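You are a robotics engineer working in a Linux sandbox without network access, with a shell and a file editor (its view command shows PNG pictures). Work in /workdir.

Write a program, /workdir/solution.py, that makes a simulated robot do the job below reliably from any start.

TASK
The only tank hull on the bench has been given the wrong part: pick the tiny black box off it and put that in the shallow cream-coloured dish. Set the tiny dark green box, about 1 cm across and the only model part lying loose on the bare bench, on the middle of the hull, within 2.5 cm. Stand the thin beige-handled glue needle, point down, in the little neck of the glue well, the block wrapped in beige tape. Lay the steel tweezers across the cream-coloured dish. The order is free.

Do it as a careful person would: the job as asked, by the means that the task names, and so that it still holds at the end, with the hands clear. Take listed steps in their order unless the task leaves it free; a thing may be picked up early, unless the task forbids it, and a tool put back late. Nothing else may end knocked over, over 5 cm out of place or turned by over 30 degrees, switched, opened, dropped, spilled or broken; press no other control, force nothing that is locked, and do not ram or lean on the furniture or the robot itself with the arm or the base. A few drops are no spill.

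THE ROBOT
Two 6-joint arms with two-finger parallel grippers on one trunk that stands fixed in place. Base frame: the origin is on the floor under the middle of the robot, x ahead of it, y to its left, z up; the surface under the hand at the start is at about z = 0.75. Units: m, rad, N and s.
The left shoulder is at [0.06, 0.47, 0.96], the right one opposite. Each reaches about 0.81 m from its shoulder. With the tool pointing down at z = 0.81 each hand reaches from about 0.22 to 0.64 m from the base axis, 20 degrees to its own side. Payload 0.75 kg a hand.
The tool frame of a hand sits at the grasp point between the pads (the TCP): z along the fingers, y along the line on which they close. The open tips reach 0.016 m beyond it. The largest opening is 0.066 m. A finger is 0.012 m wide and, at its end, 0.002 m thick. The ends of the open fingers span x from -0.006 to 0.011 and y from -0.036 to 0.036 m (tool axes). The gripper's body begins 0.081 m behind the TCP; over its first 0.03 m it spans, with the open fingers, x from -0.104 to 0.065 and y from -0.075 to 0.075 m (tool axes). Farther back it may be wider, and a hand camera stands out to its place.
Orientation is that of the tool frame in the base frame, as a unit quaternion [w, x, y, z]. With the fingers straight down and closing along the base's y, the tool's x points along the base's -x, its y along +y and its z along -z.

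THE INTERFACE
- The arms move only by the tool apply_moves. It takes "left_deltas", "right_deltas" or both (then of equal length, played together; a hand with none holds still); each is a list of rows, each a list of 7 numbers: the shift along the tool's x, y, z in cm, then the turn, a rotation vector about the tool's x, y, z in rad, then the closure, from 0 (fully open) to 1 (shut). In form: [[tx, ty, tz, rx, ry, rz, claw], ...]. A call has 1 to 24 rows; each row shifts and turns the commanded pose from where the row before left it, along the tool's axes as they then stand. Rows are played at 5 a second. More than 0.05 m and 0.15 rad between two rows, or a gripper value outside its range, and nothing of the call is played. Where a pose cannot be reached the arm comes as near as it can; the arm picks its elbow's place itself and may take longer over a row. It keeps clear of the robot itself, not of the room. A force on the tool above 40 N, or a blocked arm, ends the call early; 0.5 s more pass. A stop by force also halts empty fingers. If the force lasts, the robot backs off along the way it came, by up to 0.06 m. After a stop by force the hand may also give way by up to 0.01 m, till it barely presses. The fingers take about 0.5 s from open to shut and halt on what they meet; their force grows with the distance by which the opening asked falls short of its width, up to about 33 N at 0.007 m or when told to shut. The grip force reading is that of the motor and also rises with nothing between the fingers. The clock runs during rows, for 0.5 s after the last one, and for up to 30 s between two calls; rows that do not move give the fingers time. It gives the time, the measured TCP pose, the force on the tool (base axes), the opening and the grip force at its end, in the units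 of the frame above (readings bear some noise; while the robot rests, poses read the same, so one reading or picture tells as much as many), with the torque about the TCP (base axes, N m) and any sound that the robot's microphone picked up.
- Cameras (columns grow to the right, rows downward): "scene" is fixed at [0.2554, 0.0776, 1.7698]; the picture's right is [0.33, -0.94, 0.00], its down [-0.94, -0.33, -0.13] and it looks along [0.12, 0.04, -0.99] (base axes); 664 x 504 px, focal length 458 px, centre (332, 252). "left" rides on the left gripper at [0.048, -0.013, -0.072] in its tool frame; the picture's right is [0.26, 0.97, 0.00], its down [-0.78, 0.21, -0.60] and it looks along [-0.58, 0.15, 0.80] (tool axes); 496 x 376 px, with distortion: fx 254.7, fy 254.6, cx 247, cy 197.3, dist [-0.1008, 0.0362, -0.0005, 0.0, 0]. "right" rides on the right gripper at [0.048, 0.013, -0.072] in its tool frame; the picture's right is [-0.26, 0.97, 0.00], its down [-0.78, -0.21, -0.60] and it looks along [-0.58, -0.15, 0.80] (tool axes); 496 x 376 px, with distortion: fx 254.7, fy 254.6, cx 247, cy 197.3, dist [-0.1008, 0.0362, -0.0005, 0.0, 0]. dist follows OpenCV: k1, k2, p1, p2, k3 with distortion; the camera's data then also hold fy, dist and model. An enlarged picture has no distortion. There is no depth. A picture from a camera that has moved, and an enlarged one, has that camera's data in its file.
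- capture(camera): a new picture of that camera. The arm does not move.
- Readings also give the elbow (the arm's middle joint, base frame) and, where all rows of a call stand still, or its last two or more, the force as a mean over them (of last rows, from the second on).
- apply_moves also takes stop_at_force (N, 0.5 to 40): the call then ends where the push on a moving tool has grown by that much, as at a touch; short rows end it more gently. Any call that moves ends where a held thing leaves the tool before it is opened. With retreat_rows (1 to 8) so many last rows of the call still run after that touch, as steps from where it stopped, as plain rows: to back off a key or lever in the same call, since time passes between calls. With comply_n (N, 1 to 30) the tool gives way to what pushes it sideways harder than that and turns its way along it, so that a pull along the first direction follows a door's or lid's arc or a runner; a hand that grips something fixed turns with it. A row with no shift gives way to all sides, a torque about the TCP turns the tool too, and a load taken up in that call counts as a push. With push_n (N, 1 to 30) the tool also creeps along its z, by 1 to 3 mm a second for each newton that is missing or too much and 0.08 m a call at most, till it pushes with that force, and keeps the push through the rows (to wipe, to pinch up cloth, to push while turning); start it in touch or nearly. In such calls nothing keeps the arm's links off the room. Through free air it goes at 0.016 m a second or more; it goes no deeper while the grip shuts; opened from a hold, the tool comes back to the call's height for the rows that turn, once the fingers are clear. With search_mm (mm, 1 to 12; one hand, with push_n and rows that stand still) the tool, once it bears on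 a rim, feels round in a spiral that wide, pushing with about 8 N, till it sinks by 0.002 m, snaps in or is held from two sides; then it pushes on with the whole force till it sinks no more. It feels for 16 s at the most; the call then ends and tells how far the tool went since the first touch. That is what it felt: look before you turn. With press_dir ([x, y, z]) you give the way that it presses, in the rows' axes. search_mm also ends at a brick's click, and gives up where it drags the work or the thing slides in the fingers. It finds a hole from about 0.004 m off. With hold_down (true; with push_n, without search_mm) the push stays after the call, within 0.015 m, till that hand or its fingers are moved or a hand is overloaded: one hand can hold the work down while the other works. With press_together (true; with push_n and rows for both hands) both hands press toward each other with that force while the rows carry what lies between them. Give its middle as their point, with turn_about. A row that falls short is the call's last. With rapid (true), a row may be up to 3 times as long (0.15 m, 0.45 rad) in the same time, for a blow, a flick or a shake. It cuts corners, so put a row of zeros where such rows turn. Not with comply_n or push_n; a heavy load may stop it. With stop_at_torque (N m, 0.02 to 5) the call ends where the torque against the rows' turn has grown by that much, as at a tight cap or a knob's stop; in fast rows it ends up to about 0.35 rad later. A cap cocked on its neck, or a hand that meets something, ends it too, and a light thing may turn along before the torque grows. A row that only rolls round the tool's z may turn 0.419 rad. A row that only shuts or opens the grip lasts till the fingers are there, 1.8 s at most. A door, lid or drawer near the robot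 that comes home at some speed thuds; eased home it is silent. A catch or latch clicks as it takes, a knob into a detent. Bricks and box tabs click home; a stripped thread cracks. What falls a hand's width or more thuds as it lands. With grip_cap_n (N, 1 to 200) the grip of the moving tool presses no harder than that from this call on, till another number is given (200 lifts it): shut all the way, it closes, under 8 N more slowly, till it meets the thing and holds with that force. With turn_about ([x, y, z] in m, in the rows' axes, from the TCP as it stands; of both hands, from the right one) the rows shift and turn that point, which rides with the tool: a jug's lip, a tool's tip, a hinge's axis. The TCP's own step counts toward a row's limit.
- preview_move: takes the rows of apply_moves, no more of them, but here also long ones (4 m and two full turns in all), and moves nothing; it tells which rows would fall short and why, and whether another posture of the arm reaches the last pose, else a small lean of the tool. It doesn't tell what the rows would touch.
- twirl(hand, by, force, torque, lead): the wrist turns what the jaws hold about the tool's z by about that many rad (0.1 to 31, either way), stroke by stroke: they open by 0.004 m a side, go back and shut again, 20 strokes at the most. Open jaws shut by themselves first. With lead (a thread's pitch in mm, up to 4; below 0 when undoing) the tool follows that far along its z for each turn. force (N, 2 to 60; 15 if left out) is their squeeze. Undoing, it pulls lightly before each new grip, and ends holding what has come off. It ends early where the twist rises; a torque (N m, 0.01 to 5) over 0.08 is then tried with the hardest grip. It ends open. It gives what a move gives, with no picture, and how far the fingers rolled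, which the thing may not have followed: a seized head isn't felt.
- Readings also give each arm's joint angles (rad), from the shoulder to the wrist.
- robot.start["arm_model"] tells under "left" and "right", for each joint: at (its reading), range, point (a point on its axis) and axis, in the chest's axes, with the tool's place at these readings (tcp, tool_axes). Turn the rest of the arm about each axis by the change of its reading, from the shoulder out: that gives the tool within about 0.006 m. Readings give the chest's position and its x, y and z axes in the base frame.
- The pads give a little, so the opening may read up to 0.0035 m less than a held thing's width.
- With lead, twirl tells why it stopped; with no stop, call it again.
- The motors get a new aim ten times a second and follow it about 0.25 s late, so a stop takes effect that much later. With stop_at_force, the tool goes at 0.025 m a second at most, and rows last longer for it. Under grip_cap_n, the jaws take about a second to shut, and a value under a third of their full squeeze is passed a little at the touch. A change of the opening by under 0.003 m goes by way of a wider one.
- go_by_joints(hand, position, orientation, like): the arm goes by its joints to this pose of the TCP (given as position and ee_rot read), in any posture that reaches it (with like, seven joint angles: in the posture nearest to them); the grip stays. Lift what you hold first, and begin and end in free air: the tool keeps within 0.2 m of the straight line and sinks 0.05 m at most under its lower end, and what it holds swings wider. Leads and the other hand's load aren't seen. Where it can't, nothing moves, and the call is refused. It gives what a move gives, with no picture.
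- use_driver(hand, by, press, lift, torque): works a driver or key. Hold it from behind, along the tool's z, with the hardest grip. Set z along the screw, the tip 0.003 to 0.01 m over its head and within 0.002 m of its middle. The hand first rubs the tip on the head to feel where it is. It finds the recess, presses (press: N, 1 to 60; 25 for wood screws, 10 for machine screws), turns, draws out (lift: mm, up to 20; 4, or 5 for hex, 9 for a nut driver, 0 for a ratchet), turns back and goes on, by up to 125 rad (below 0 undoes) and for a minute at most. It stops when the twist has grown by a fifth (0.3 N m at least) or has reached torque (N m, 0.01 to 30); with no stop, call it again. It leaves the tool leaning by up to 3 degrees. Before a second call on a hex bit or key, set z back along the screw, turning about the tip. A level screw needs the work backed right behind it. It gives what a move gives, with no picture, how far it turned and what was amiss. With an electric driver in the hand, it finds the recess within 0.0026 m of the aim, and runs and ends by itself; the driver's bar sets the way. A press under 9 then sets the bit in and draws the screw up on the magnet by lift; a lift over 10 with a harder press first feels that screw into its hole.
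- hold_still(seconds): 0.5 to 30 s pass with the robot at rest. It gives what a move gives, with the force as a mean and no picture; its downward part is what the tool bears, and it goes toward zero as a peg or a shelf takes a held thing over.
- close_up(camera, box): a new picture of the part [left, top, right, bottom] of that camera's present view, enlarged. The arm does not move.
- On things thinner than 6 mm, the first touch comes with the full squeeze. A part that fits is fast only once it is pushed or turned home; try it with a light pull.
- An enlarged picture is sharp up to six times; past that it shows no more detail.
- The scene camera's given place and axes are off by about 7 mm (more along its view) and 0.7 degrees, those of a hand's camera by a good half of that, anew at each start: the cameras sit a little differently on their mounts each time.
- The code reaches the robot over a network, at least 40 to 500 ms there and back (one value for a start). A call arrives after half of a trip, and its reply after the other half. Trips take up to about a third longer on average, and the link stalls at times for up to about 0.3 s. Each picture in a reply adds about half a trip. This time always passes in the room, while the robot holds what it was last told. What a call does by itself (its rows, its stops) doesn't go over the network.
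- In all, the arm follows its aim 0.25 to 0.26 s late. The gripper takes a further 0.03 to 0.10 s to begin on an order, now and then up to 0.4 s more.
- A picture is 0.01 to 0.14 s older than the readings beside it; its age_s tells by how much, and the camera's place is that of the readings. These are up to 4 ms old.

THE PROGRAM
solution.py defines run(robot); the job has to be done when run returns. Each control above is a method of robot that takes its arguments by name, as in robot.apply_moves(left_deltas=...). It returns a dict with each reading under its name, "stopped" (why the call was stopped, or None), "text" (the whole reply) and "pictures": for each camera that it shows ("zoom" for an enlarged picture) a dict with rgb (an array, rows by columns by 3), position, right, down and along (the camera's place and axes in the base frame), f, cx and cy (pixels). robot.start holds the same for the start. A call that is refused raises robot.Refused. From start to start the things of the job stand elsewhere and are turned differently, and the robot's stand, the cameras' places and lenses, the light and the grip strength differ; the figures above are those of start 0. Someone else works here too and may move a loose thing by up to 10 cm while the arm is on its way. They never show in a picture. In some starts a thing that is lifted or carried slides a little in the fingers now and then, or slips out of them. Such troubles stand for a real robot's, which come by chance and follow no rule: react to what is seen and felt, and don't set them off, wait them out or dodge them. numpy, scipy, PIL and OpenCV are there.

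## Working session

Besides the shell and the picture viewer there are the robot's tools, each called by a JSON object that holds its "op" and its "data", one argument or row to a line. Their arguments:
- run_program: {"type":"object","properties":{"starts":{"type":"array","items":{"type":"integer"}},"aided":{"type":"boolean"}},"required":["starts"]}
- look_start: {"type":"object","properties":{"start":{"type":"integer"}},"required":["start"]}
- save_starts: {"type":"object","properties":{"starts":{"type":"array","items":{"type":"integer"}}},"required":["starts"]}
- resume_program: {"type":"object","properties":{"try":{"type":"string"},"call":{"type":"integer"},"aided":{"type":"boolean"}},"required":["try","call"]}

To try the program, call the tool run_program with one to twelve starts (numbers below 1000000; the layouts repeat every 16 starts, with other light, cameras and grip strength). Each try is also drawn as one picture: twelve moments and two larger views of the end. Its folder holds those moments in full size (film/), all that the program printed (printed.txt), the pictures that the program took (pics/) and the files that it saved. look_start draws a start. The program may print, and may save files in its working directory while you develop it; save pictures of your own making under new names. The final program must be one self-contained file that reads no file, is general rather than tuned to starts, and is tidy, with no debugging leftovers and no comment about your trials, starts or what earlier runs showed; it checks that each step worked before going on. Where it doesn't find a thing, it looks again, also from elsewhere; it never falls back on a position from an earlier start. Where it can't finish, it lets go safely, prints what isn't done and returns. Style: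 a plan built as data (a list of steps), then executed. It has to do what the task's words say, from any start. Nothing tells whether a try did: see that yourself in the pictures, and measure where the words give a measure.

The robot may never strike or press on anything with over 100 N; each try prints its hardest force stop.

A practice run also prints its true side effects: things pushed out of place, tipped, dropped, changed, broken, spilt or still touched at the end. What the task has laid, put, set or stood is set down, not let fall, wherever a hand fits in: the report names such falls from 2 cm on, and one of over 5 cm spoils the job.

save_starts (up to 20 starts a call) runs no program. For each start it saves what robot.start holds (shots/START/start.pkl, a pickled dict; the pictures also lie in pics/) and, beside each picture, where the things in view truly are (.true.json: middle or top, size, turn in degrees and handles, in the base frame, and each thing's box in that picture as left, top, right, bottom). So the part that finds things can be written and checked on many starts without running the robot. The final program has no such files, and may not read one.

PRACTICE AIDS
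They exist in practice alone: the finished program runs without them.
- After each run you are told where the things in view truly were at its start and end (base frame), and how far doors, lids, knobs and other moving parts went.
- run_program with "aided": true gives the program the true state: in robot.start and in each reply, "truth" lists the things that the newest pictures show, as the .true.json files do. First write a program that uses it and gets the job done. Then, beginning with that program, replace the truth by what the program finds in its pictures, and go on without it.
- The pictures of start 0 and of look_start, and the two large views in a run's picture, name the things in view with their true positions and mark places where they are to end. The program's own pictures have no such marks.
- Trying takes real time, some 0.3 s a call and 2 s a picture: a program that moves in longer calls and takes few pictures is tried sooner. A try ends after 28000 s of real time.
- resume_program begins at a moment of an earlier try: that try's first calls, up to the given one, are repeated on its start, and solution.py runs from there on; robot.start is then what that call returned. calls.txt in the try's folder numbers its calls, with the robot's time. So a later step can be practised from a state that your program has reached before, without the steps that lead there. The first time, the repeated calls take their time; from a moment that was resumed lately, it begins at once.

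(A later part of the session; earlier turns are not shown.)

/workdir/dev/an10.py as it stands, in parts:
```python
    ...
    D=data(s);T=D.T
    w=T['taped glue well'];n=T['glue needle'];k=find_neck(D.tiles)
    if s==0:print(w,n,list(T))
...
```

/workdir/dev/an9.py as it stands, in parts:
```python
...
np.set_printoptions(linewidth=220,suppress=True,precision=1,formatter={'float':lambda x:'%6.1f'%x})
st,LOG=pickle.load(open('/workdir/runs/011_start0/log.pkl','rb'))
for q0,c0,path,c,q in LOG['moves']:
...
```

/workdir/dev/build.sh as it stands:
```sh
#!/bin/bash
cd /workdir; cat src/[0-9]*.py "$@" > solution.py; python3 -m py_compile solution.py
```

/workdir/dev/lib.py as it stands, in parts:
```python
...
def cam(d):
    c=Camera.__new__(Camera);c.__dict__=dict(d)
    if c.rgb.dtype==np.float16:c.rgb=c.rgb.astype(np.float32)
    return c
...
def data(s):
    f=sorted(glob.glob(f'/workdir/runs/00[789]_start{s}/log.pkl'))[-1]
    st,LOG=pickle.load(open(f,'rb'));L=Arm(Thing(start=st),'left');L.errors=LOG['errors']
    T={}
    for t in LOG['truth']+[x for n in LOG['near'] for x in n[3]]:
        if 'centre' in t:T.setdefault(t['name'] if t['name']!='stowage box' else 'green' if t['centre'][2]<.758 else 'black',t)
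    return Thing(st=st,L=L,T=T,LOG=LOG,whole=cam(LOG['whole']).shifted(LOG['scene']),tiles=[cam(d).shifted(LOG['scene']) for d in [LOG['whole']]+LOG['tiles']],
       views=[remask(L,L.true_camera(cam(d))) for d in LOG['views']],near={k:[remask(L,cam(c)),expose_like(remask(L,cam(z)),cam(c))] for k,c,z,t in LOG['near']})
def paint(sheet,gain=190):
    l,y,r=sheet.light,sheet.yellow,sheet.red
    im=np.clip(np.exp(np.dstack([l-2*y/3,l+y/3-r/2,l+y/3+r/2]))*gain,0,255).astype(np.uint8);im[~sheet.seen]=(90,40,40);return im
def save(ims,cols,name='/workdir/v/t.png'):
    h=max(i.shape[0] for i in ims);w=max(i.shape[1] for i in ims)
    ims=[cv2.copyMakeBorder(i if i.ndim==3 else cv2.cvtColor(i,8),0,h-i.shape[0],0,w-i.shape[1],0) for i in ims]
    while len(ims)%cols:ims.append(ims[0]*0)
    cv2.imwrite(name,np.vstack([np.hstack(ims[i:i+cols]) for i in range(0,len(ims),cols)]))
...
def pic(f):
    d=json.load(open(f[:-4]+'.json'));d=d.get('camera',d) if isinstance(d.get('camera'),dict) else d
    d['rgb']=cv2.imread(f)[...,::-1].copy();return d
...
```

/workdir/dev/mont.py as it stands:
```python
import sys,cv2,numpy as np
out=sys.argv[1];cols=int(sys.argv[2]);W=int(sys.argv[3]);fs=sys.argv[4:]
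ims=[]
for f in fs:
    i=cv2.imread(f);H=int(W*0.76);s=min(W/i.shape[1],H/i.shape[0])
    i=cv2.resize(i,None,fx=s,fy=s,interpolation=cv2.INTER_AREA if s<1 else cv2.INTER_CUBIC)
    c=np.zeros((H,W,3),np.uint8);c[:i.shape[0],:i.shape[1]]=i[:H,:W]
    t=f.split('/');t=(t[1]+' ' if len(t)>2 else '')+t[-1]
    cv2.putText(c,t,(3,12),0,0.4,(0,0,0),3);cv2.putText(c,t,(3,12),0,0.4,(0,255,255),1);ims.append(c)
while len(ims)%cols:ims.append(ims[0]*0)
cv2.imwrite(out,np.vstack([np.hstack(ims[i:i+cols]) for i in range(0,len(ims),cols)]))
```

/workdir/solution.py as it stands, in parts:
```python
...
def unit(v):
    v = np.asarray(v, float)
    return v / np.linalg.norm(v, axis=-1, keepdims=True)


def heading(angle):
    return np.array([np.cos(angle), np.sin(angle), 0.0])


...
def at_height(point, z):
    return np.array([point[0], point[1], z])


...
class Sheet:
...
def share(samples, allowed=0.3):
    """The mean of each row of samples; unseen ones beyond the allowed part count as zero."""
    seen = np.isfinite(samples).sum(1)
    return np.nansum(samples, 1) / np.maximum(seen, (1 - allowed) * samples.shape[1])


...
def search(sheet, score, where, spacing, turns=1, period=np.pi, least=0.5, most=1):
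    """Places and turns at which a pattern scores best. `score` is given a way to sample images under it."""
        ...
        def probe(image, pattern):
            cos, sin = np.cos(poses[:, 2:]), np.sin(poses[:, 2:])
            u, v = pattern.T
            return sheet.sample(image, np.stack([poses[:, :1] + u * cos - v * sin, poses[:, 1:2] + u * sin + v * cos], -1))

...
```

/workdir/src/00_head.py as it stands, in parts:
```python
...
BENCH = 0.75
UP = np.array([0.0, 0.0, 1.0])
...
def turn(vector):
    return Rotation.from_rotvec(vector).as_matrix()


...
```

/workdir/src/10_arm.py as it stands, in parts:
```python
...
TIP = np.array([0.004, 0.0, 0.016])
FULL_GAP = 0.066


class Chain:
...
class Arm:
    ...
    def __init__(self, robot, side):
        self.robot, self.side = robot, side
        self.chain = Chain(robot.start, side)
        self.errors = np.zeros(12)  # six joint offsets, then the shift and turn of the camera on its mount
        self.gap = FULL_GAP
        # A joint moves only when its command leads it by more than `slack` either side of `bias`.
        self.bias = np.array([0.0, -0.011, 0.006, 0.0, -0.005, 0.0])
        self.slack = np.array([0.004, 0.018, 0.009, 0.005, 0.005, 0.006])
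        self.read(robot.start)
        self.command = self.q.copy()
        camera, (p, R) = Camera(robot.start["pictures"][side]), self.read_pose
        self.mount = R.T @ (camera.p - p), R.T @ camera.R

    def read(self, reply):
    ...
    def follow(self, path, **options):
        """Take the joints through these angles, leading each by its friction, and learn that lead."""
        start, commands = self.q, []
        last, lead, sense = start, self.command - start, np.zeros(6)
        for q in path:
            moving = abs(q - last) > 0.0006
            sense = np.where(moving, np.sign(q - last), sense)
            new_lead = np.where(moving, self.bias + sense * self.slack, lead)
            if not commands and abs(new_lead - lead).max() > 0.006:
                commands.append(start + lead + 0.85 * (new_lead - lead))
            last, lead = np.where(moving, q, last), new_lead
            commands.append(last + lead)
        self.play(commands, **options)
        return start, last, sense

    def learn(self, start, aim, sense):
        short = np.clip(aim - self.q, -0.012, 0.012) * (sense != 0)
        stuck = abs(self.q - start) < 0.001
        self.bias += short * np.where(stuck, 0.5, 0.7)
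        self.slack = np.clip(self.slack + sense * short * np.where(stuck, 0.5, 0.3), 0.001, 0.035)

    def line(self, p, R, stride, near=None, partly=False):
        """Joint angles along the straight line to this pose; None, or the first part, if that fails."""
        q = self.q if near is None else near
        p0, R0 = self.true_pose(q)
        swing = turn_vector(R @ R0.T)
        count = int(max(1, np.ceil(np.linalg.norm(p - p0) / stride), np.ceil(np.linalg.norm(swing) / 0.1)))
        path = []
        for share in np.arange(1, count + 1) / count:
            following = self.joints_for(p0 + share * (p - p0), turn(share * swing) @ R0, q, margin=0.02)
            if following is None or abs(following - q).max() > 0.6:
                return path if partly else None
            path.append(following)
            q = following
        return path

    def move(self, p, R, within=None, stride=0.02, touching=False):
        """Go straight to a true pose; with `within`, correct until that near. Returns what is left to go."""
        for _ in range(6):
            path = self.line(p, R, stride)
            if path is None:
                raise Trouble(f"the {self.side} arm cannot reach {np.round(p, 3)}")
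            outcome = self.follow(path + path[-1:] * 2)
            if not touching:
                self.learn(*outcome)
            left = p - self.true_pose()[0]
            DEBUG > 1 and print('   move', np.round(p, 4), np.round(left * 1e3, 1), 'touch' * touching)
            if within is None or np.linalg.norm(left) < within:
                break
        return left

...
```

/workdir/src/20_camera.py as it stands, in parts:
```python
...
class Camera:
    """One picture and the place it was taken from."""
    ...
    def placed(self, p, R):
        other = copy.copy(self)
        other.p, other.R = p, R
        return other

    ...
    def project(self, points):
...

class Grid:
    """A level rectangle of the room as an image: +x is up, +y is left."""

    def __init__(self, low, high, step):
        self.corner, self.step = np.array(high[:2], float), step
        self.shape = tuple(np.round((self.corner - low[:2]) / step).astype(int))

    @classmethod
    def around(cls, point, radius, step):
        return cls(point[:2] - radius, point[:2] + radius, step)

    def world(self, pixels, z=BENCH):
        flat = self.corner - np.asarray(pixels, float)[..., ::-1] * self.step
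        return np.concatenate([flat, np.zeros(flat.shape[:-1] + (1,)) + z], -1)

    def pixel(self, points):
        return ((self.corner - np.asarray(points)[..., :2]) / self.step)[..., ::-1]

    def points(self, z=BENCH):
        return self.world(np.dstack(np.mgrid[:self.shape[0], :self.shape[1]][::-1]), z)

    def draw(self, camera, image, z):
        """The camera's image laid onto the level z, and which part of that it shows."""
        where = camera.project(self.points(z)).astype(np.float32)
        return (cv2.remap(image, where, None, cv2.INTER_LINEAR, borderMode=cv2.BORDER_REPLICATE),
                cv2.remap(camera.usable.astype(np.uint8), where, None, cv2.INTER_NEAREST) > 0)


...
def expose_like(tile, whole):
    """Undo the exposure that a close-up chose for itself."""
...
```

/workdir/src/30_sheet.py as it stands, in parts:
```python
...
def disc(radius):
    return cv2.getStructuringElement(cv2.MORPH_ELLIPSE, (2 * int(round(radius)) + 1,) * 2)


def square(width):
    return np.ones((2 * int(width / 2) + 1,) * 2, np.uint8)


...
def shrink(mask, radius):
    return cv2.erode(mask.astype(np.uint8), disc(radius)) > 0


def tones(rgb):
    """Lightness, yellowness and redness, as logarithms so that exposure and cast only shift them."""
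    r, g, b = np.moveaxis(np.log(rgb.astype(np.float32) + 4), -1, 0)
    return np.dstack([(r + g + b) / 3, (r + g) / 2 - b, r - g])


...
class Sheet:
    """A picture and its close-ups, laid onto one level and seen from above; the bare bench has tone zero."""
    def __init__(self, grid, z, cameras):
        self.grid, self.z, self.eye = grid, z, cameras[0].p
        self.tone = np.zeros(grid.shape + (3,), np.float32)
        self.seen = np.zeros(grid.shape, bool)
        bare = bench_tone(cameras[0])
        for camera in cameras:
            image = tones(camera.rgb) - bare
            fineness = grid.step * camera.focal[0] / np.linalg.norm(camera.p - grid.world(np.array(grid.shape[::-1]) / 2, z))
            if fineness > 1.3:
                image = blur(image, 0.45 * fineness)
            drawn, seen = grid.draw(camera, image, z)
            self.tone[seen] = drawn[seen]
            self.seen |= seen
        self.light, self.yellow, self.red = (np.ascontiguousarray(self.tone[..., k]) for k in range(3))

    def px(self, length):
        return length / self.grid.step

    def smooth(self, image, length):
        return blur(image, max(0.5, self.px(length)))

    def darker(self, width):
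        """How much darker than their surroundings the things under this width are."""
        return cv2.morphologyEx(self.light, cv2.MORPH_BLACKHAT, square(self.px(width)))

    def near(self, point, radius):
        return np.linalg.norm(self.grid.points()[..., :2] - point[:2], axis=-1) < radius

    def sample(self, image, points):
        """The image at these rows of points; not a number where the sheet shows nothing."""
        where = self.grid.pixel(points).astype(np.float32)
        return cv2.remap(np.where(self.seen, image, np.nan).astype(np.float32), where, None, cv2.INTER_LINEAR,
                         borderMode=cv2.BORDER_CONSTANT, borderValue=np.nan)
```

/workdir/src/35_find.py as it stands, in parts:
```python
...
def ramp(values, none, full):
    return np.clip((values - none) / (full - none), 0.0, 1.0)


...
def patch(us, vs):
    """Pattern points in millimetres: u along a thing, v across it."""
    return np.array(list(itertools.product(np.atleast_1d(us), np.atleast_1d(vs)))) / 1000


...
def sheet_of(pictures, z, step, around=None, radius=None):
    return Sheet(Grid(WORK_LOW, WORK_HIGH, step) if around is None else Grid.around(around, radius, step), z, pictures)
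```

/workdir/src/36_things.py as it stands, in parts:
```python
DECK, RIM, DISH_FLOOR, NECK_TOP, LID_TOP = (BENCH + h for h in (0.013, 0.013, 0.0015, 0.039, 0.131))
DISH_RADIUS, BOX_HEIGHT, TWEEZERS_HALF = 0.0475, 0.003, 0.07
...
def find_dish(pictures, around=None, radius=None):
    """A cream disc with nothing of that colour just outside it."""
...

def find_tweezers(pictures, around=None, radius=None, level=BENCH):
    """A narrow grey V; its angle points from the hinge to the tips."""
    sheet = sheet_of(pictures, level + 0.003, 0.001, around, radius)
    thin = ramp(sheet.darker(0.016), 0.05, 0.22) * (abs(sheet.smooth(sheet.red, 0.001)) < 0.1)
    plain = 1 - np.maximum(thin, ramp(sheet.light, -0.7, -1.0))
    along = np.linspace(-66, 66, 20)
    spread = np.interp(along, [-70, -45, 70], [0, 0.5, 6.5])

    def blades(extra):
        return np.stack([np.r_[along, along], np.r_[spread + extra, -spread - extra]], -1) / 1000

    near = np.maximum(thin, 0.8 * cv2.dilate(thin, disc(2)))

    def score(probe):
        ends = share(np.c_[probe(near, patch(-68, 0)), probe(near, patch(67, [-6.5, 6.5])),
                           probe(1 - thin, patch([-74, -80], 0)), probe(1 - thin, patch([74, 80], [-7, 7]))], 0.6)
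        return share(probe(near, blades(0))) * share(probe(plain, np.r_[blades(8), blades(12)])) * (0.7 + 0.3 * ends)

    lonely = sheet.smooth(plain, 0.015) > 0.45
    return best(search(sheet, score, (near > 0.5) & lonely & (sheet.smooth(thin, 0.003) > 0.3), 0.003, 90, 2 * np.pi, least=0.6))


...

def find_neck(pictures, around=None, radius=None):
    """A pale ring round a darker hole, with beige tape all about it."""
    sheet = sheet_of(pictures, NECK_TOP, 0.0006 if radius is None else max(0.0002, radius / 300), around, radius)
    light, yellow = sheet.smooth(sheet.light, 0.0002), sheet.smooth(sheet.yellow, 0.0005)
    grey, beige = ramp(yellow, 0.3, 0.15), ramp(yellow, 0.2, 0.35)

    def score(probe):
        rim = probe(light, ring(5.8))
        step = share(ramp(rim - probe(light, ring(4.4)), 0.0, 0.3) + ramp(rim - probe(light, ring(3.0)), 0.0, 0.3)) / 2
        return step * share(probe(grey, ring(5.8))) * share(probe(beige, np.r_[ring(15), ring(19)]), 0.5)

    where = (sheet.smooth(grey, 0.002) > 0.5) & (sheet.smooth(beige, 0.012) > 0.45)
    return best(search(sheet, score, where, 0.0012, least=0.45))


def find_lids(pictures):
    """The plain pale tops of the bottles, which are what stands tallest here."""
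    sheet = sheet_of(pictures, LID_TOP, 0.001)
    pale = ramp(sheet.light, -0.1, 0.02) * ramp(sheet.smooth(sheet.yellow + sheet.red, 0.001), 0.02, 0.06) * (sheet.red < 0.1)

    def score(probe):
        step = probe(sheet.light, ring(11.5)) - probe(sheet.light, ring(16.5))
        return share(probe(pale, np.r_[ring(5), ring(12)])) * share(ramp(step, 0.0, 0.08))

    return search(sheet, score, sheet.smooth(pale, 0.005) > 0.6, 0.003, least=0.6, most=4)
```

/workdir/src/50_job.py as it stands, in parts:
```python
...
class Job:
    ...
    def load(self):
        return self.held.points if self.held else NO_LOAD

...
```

```bash
cd /workdir/dev; export OMP_NUM_THREADS=1 OPENBLAS_NUM_THREADS=1; cat > an11.py <<'E'
from lib import *
ims=[]
def axis(pictures,neck):
    sheet=sheet_of(pictures,BENCH+.026,.001,neck.at,.07)
    light=sheet.smooth(sheet.light,.0008)
    edges=np.hypot(*np.gradient(light))
    beige=shrink(sheet.smooth(sheet.yellow,.001)>.25,2)
    rough=(ramp(edges,.01,.03)*beige).astype(np.float32)
    angles=np.radians(np.arange(0,180,5))
    pat=patch(np.r_[-52:-26:2,28:54:2],np.arange(-20,21,2))
    sc=np.array([np.nanmean(sheet.sample(rough,(neck.at[:2]+pat@turn(a*UP)[:2,:2].T)[None])) for a in angles])
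    z=(sc*np.exp(2j*angles)).sum()/sc.sum()
    return np.degrees(np.angle(z)/2),abs(z),np.degrees(angles[sc.argmax()]),rough,sheet
for s in range(16):
    D=data(s);T=D.T;k=find_neck(D.tiles)
    a,m,b,rough,sh=axis(D.tiles,k)
    print(s,T['taped glue well']['yaw']%180,round(a%180),round(m,2),round(b))
    ims+=[paint(sh),(rough*255).astype(np.uint8)]
save(ims,8,'/workdir/v/t.png')
E
python an11.py; ls ../runs/010_start0/pics/*.png | tail -16; cat ../runs/010_start0/calls.txt | tail -30 | cut -c1-150
```

```text
0 90.0 101 0.06 110
1 90.0 104 0.07 110
2 82.0 92 0.23 90
3 90.0 105 0.06 115
4 90.0 104 0.07 105
5 90.0 99 0.08 105
6 90.0 127 0.07 115
7 90.0 127 0.07 115
8 90.0 75 0.07 65
9 4.0 170 0.08 150
10 90.0 117 0.06 120
11 90.0 77 0.08 65
12 90.0 91 0.06 125
13 90.0 125 0.06 130
14 90.0 80 0.07 110
15 90.0 85 0.09 105
../runs/010_start0/pics/121_left.png
../runs/010_start0/pics/122_zoom.png
../runs/010_start0/pics/135_left.png
../runs/010_start0/pics/136_zoom.png
../runs/010_start0/pics/149_left.png
../runs/010_start0/pics/150_zoom.png
../runs/010_start0/pics/153_scene.png
../runs/010_start0/pics/154_zoom.png
../runs/010_start0/pics/155_zoom.png
../runs/010_start0/pics/156_zoom.png
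../runs/010_start0/pics/157_zoom.png
../runs/010_start0/pics/158_zoom.png
../runs/010_start0/pics/159_zoom.png
../runs/010_start0/pics/160_zoom.png
../runs/010_start0/pics/161_zoom.png
../runs/010_start0/pics/162_zoom.png
109 188.8 s apply_moves
110 191.9 s apply_moves
111 193.9 s apply_moves
112 197.0 s apply_moves
113 197.1 s capture
114 197.2 s close_up
115 198.6 s apply_moves
116 200.4 s apply_moves
117 201.6 s apply_moves
118 203.0 s apply_moves
119 204.4 s apply_moves
120 206.2 s apply_moves
121 208.0 s apply_moves
122 210.0 s apply_moves
123 212.2 s apply_moves
124 213.8 s apply_moves
125 213.9 s capture
126 214.0 s close_up
127 217.4 s apply_moves
128 221.8 s apply_moves
129 221.9 s capture
130 222.0 s close_up
131 222.2 s close_up
132 222.3 s close_up
133 222.4 s close_up
134 222.6 s close_up
135 222.7 s close_up
136 223.0 s close_up
137 223.2 s close_up
138 223.3 s close_up
```

```bash
cd /workdir; python dev/mont.py v/u.png 4 480 runs/010_start0/pics/{121_left,122_zoom,135_left,136_zoom,149_left,150_zoom,153_scene,158_zoom}.png; python - <<'E'
import cv2,numpy as np
a=cv2.imread('v/t.png');b=cv2.imread('v/u.png')
a=cv2.resize(a,(1920,int(a.shape[0]*1920/a.shape[1])))[:480]
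cv2.imwrite('v/u.png',np.vstack([a,b]))
E
```

```text
(no output)
```

View /workdir/v/u.png

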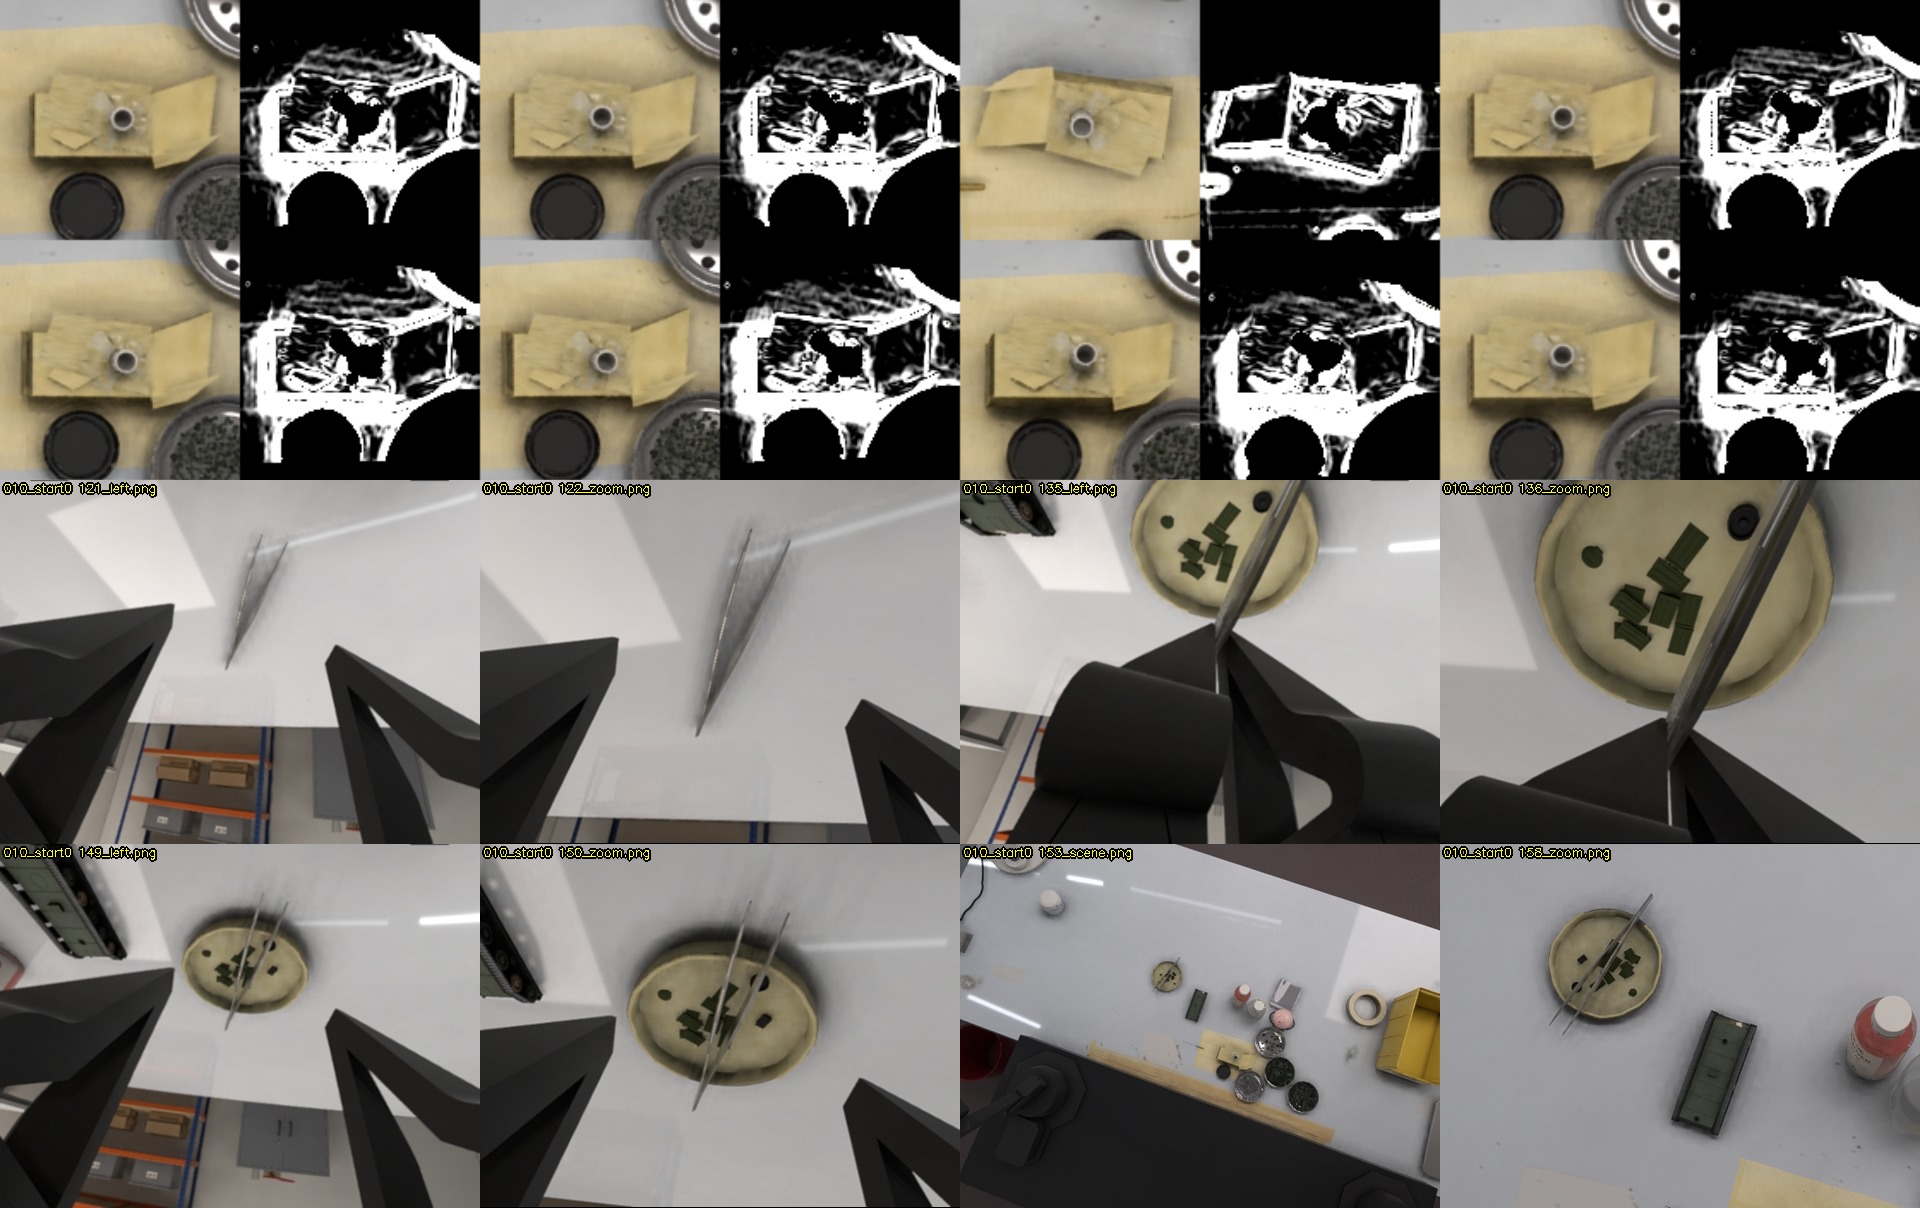

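```bash
cd /workdir/dev; export OMP_NUM_THREADS=1 OPENBLAS_NUM_THREADS=1; cat > an11.py <<'E'
from lib import *
ims=[]
def axis(pictures,neck):
    sheet=sheet_of(pictures,BENCH+.026,.001,neck.at,.07)
    y,r=sheet.smooth(sheet.yellow,.001),sheet.smooth(sheet.red,.001)
    hue=r/np.maximum(y,.2)
    beige=y>.3
    own=np.median(hue[beige&sheet.near(neck.at,.02)])
    rough=(beige*ramp(hue-own,.06,.02)).astype(np.float32)
    angles=np.radians(np.arange(0,180,5))
    pat=patch(np.r_[-52:-26:2,28:54:2],np.arange(-18,19,2))
    sc=np.array([np.nanmean(sheet.sample(rough,(neck.at[:2]+pat@turn(a*UP)[:2,:2].T)[None])) for a in angles])
    z=(sc*np.exp(2j*angles)).sum()/sc.sum()
    print(own.round(3),np.percentile(hue[beige],[10,50,90]).round(3),end=' ')
    return np.degrees(np.angle(z)/2),abs(z),np.degrees(angles[sc.argmax()]),beige*ramp(hue-own,.12,-.08),sheet
for s in range(16):
    D=data(s);T=D.T;k=find_neck(D.tiles)
    a,m,b,rough,sh=axis(D.tiles,k)
    print(s,T['taped glue well']['yaw']%180,round(a%180),round(m,2),round(b))
    ims+=[paint(sh),(rough*255).astype(np.uint8)]
save(ims,8,'/workdir/v/t.png')
E
python an11.py
```

```text
0.279 [0.26 0.29 0.33] 0 90.0 88 0.22 95
0.264 [0.26 0.28 0.31] 1 90.0 87 0.34 95
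0.262 [0.25 0.28 0.31] 2 82.0 83 0.48 85
0.288 [0.26 0.29 0.33] 3 90.0 88 0.17 95
0.266 [0.25 0.28 0.31] 4 90.0 87 0.25 95
0.273 [0.25 0.29 0.32] 5 90.0 89 0.21 95
0.263 [0.25 0.28 0.31] 6 90.0 92 0.25 90
0.273 [0.25 0.28 0.31] 7 90.0 88 0.19 90
0.269 [0.26 0.29 0.32] 8 90.0 90 0.27 95
0.273 [0.26 0.29 0.31] 9 4.0 2 0.05 5
0.266 [0.25 0.28 0.31] 10 90.0 88 0.21 95
0.255 [0.25 0.27 0.3 ] 11 90.0 91 0.33 95
0.264 [0.26 0.29 0.31] 12 90.0 89 0.28 95
0.278 [0.26 0.29 0.32] 13 90.0 88 0.18 95
0.267 [0.26 0.29 0.32] 14 90.0 87 0.23 90
0.262 [0.26 0.28 0.32] 15 90.0 90 0.29 95
```

View /workdir/v/t.png

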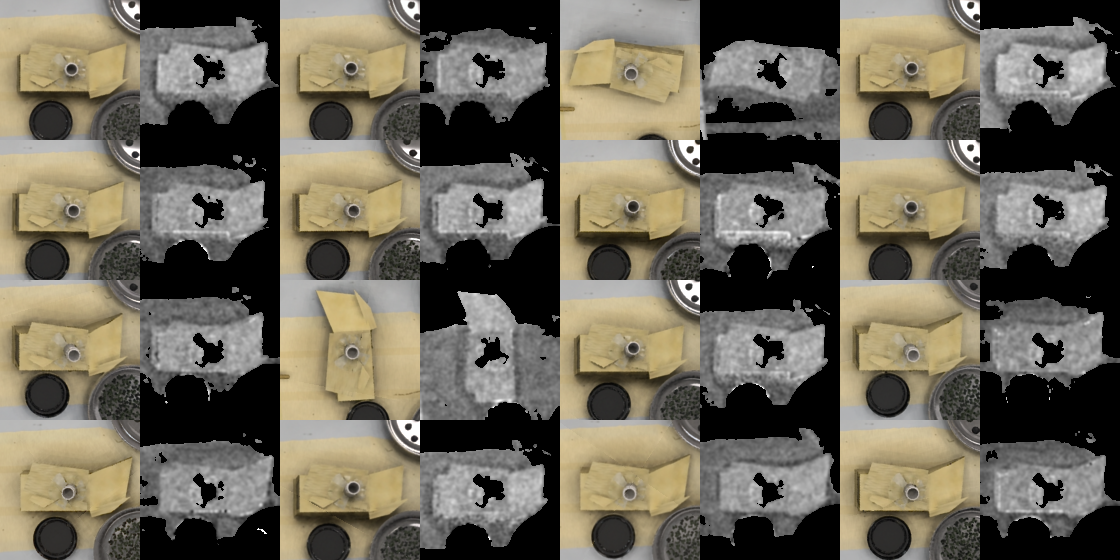

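```bash
cd /workdir/dev; export OMP_NUM_THREADS=1 OPENBLAS_NUM_THREADS=1; cat > an12.py <<'E'
from lib import *
np.set_printoptions(linewidth=220,suppress=True,precision=1,formatter={'float':lambda x:'%6.1f'%x})
st,LOG=pickle.load(open('/workdir/runs/011_start0/log.pkl','rb'))
M=[]
for q0,c0,path,c,q in LOG['moves']:
    last=q0;sense=np.zeros(6)
    for x in path:
        m=abs(x-last)>.0006;sense=np.where(m,np.sign(x-last),sense);last=np.where(m,x,last)
    M.append((q0,q,c-q,sense,abs(path[-1]-q0).max()))
def old():
    b=np.array([0,-.011,.006,0,-.005,0]);s=np.array([.004,.018,.009,.005,.005,.006]);E=[]
    for q0,q,lead,sense,size in M:
        e=(lead-b-sense*s)*(sense!=0);E.append(e);e=np.clip(e,-.012,.012);stuck=abs(q-q0)<.001
        b=b+e*np.where(stuck,.5,.7);s=np.clip(s+sense*e*np.where(stuck,.5,.3),.001,.035)
    return np.array(E),s
def kal(pn,rn,s0,sv):
    b=np.array([0,-.011,.006,0,-.005,0]);s=np.array(s0);E=[];P=np.zeros((6,2,2));P[:,0,0]=.01**2;P[:,1,1]=(sv*s)**2
    for q0,q,lead,sense,size in M:
        P[:,0,0]+=(pn*min(size,.6))**2+.001**2
        e=(lead-b-sense*s)*(sense!=0);E.append(e)
        H=np.c_[abs(sense),sense];PH=np.einsum('jab,jb->ja',P,H);K=PH/((PH*H).sum(1)+rn**2)[:,None]
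        b=b+K[:,0]*e;s=s+K[:,1]*e;P=P-K[:,:,None]*PH[:,None,:]
    return np.array(E),s
small=np.array([m[4]<.15 for m in M])
def rep(n,r):print(n,np.sqrt((r[0][small]**2).mean(0))*1e3,r[1]*1e3)
rep('old',old())
for pn in(.01,.03):
  for rn in(.001,.003):
    rep(f'kal {pn} {rn}',kal(pn,rn,[.003,.017,.007,.003,.004,.003],.4))
E
python an12.py
```

```text
old [   1.6    3.5    3.5    4.8    5.0    6.1] [   2.2   18.7    5.3   10.4    4.4    7.8]
kal 0.01 0.001 [   1.1    3.8    4.3    3.3    4.6    3.6] [   2.2   17.9    5.7    2.4    3.4    2.8]
kal 0.01 0.003 [   1.0    4.2    4.7    3.5    4.4    3.2] [   2.3   17.3    5.0    3.3    2.8    3.1]
kal 0.03 0.001 [   1.3    3.6    3.4    3.3    4.7    3.5] [   2.3   17.9    6.1    1.7    3.3    2.2]
kal 0.03 0.003 [   1.1    3.7    3.4    3.3    4.2    3.3] [   2.6   18.1    6.2    2.5    3.7    2.8]
```

```bash
cd /workdir; python - <<'E'
import re
def sub(f,a,b,n=1):
    s=open(f).read();assert s.count(a)>=1,(f,a);open(f,'w').write(s.replace(a,b) if n==0 else s.replace(a,b,n))
A='src/10_arm.py'
sub(A,'''        self.slack = np.array([0.004, 0.018, 0.009, 0.005, 0.005, 0.006])
''','''        self.slack = np.array([0.003, 0.017, 0.007, 0.003, 0.004, 0.003])
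        self.doubt = np.array([np.diag([0.01, 0.4 * slack]) ** 2 for slack in self.slack])
''')
s=open(A).read()
i,j=s.index('    def learn('),s.index('    def line(')
s=s[:i]+'''    def learn(self, start, aim, sense):
        """One Kalman step for each joint's bias and slack, from how far it stopped short."""
        self.doubt[:, 0, 0] += (0.03 * min(abs(aim - start).max(), 0.6)) ** 2 + 0.001 ** 2
        effect = np.c_[abs(sense), sense]
        spread = np.einsum("jab,jb->ja", self.doubt, effect)
        gain = spread / ((spread * effect).sum(1, keepdims=True) + 0.002 ** 2)
        stuck = abs(self.q - start) < 0.0005
        short = np.clip(aim - self.q + 0.002 * sense * stuck, -0.03, 0.03)
        self.bias += gain[:, 0] * short
        self.slack = np.clip(self.slack + gain[:, 1] * short, 0.001, 0.035)
        self.doubt -= gain[:, :, None] * spread[:, None, :]

'''+s[j:]
s=s.replace('moving = abs(q - last) > 0.0006','moving = abs(q - last) > NEGLIGIBLE')
s=s.replace('FULL_GAP = 0.066\n','FULL_GAP = 0.066\nNEGLIGIBLE = np.array([0.0008, 0.001, 0.001, 0.002, 0.002, 0.005])\n')
s=s.replace('''        """Take the joints through these angles, leading each by its friction, and learn that lead."""''','''        """Take the joints through these angles, leading each by its friction."""''')
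s=s.replace('''if within is None or np.linalg.norm(left) < within:''','''if within is None or np.linalg.norm(left * (1, 1, 0.5)) < within:''')
open(A,'w').write(s)

C='src/20_camera.py'
sub(C,'''class Grid:
    """A level rectangle of the room as an image: +x is up, +y is left."""

    def __init__(self, low, high, step):
        self.corner, self.step = np.array(high[:2], float), step
''','''class Grid:
    """A flat rectangle of the room as an image: its x is up, its y is left. It lies level unless given other axes."""

    def __init__(self, low, high, step, axes=np.eye(3)):
        self.corner, self.step, self.axes = np.array(high[:2], float), step, axes
''')
sub(C,'''    def around(cls, point, radius, step):
        return cls(point[:2] - radius, point[:2] + radius, step)
''','''    def around(cls, point, radius, step, axes=np.eye(3)):
        return cls(point[:2] - radius, point[:2] + radius, step, axes)
''')
sub(C,'where = camera.project(self.points(z)).astype(np.float32)','where = camera.project(self.points(z) @ self.axes).astype(np.float32)')
S='src/30_sheet.py'
sub(S,'''        for camera in cameras:
            image = tones(camera.rgb) - bare
            fineness = grid.step * camera.focal[0] / np.linalg.norm(camera.p - grid.world(np.array(grid.shape[::-1]) / 2, z))
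''','''        middle = grid.world(np.array(grid.shape[::-1]) / 2, z) @ grid.axes
        for camera in cameras:
            image = tones(camera.rgb) - bare
            fineness = grid.step * camera.focal[0] / np.linalg.norm(camera.p - middle)
''')

T='src/36_things.py'
s=open(T).read()
i,j=s.index('def find_tweezers('),s.index('    along = np.linspace(-66, 66, 20)')
s=s[:i]+'''def find_tweezers(pictures, around=None, radius=None, level=BENCH, dish=None):
    """A narrow grey V; its angle points from the hinge to the tips."""
    sheet = sheet_of(pictures, level + 0.003, 0.001, around, radius)
    thin = ramp(sheet.darker(0.016), 0.05, 0.22) * (abs(sheet.smooth(sheet.red, 0.001)) < 0.1)
    plain = 1 - np.maximum(thin, ramp(sheet.light, -0.7, -1.0))
    if dish:
        inside, outside = sheet.near(dish.at, DISH_RADIUS - 0.002), ~sheet.near(dish.at, DISH_RADIUS + 0.003)
        thin = np.where(inside, ramp(sheet.yellow, 0.36, 0.22), np.where(outside, ramp(sheet.darker(0.008), 0.05, 0.2), 0))
        plain = 1 - thin
'''+s[j:]
s=s.replace("0.003, 90, 2 * np.pi, least=0.6))","0.003, 90, 2 * np.pi, least=0.6))")
i=s.index('def find_neck(')
s=s[:i]+'''def find_upright_needle(pictures, around, radius, wire):
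    """A needle hanging point down with this much wire in sight; the rays to its handle's lower end and along the wire."""
    eye = pictures[0].p
    toward = unit(at_height(eye - around, 0.0))
    axes = np.array([UP, np.cross(toward, UP), toward])
    middle = axes @ around
    sheet = Sheet(Grid.around(middle, radius + 0.05, 0.0004, axes), middle[2], pictures)
    handle = ramp(sheet.smooth(sheet.yellow, 0.0004), 0.4, 0.6) * ramp(sheet.light, -0.35, -0.55)
    light = sheet.smooth(sheet.light, 0.0002)
    left, right = light - np.roll(light, 3, axis=1), light - np.roll(light, -3, axis=1)
    ridge = ramp(np.minimum(abs(left), abs(right)) * (left * right > 0), 0.03, 0.2)
    near = np.maximum(ridge, 0.8 * cv2.dilate(ridge, disc(2)))
    along = np.linspace(2, 1000 * wire, 24)

    def score(probe):
        grip = share(probe(handle, np.r_[patch([-1, -2, -3, -4], [-1, 0, 1]), patch([-8, -12, -16], 0)]))
        end = share(probe(1 - handle, np.r_[patch([1, 2, 3], [-1.2, 1.2]), patch([-1.5, -3], [-3.2, 3.2])]))
        return grip * end * (0.2 + 0.8 * share(probe(near, patch(along, 0))))

    where = (sheet.smooth(handle, 0.0008) > 0.4) & sheet.near(middle, radius)
    found = [n for n in search(sheet, score, where, 0.0012, 180, 2 * np.pi, least=0.35, most=3) if np.cos(n.angle) < -0.5]
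    if not found:
        return None
    return Thing(eye=eye, score=found[0].score,
                 rays=[unit((found[0].at + length * heading(found[0].angle)) @ axes - eye) for length in (0.0, wire)])


'''+s[i:]
i=s.index('def find_lids(')
s=s[:i]+'''def well_direction(pictures, neck):
    """Which way the well's long side runs; its tape is a little greener than that on the bench."""
    sheet = sheet_of(pictures, WELL_TOP, 0.001, neck.at, 0.07)
    yellow = sheet.smooth(sheet.yellow, 0.001)
    hue, beige = sheet.smooth(sheet.red, 0.001) / np.maximum(yellow, 0.2), yellow > 0.3
    alike = beige * ramp(hue - np.median(hue[beige & sheet.near(neck.at, 0.02)]), 0.045, 0.015)
    ends = patch(np.r_[-52:-26:2, 28:54:2], np.arange(-18, 19, 2))
    angles = np.radians(np.arange(0, 180, 5))
    return angles[np.argmax(share(sheet.sample(alike, np.array([neck.at[:2] + ends @ turn(-a * UP)[:2, :2] for a in angles]))))]


'''+s[i:]
s=s.replace("DECK, RIM, DISH_FLOOR, NECK_TOP, LID_TOP = (BENCH + h for h in (0.013, 0.013, 0.0015, 0.039, 0.131))","DECK, RIM, DISH_FLOOR, WELL_TOP, NECK_TOP, LID_TOP = (BENCH + h for h in (0.013, 0.013, 0.0015, 0.026, 0.039, 0.131))")
open(T,'w').write(s)
E
dev/build.sh; cd dev; export OMP_NUM_THREADS=1 OPENBLAS_NUM_THREADS=1; cat > an13.py <<'E'
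from lib import *
import solution
st,LOG=pickle.load(open('/workdir/runs/011_start0/log.pkl','rb'))
neck=LOG['seen']['well'].at;ims=[]
old=solution.search
def spy(sheet,*a,**k):
    r=old(sheet,*a,**k);spy.sheet=sheet;spy.r=r;return r
solution.search=spy
for (tag,P,pose,T),wire in zip(LOG['pics'][3:],(.038,.024,.016,.012,.006)):
    P=[cam(d) for d in P];k=find_neck(P,neck,.025)
    a,b=unit(k.at-P[0].p),unit(neck-P[0].p);P=[c.placed(c.p,turn(np.cross(a,b))@c.R) for c in P]
    t=time.time();n=find_upright_needle(P,pose[0]-.01*UP if tag!='end' else neck+.01*UP,.02,wire);t=time.time()-t
    sh=spy.sheet;im=cv2.resize(paint(sh),None,fx=1.2,fy=1.2)
    for x in spy.r:
        for l in(0,wire):cv2.circle(im,tuple((1.2*sh.grid.pixel(x.at+l*heading(x.angle))).astype(int)),4,(0,0,255))
    ims.append(im);print(tag,round(k.score,2),[(round(x.score,2),round(np.degrees(x.angle))) for x in spy.r],round(t,1))
save(ims,5)
p=[Camera(pic(f'/workdir/runs/010_start0/pics/{n}.png')) for n in ['153_scene']+[f'{k}_zoom' for k in range(154,163)]]
p=[p[0]]+[expose_like(t,p[0]) for t in p[1:]]
d=find_dish(p);print(d,find_tweezers(p,d.at,.12,RIM,d))
p=[Camera(pic(f'/workdir/runs/010_start0/pics/{n}.png')) for n in ['149_left','150_zoom']];p[1]=expose_like(p[1],p[0])
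d=find_dish(p,d.at,.1);print(d,find_tweezers(p,d.at,.12,RIM,d))
for s in range(0,16,3):
    D=data(s);d=find_dish(D.tiles);print(s,find_tweezers(D.tiles,d.at,.12,RIM,d),round(np.degrees(well_direction(D.tiles,find_neck(D.tiles)))))
E
python an13.py
```

```text
r0 0.86 [(0.93, 178), (0.5, 176), (0.49, 52)] 0.1
r0.016 0.85 [(0.94, 178), (0.53, 309), (0.45, 179)] 0.1
r0.024 0.86 [(0.96, 176), (0.71, 6), (0.36, 175)] 0.1
r0.03 0.85 [(0.99, 176), (0.38, 57), (0.38, 12)] 0.1
end 0.85 [(0.84, 171), (0.58, 351)] 0.1
namespace(at=array([0.5 , 0.27, 0.76]), angle=np.float64(0.0), score=0.9406717797961998) namespace(at=array([0.41, 0.17, 0.77]), angle=np.float64(3.167772592369708), score=0.7495102939585826)
namespace(at=array([0.49, 0.3 , 0.76]), angle=np.float64(0.0), score=0.8935534156835274) namespace(at=array([0.5 , 0.3 , 0.77]), angle=np.float64(2.9128381662950695), score=0.6427496583511654)
0 namespace(at=array([0.41, 0.19, 0.77]), angle=np.float64(3.1248374927706477), score=0.7940462284958422) 95
3 None 95
6 namespace(at=array([0.4 , 0.18, 0.77]), angle=np.float64(3.131818809778625), score=0.7925936180153652) 90
9 None 5
12 None 95
15 namespace(at=array([0.44, 0.19, 0.77]), angle=np.float64(0.02652900463031381), score=0.6099180288425802) 95
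```

View /workdir/v/t.png

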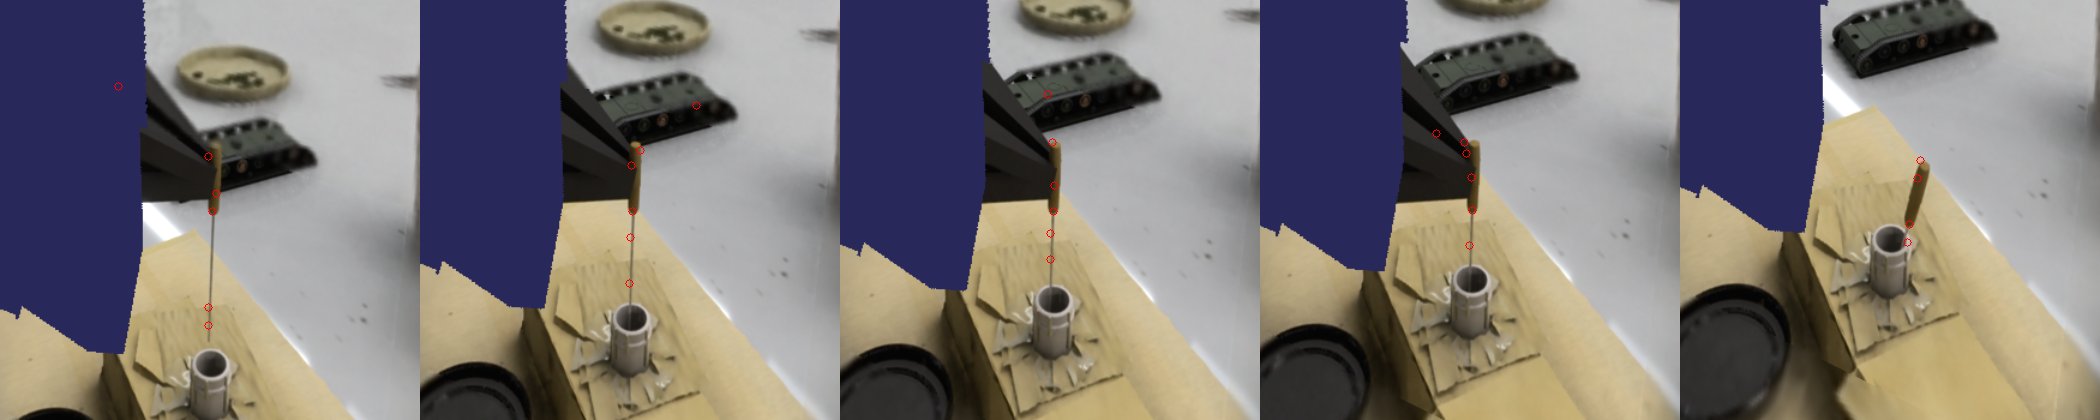

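```bash
cd /workdir/dev; export OMP_NUM_THREADS=1 OPENBLAS_NUM_THREADS=1; cat > an14.py <<'E'
from lib import *
ims=[]
for names in(['153_scene']+[f'{k}_zoom' for k in range(154,163)],['149_left','150_zoom']):
    p=[Camera(pic(f'/workdir/runs/010_start0/pics/{n}.png')) for n in names];p=[p[0]]+[expose_like(t,p[0]) for t in p[1:]]
    d=find_dish(p)
    sh=sheet_of(p,RIM+.003,.0005,d.at,.085)
    g=lambda a:(np.clip(a,0,1)*255).astype(np.uint8)
    ims+=[paint(sh),g(sh.yellow/.8),g(sh.darker(.008)/.4),g(cv2.morphologyEx(sh.yellow,cv2.MORPH_BLACKHAT,square(sh.px(.008)))/.4)]
save(ims,4)
E
python an14.py
```

```text
(no output)
```

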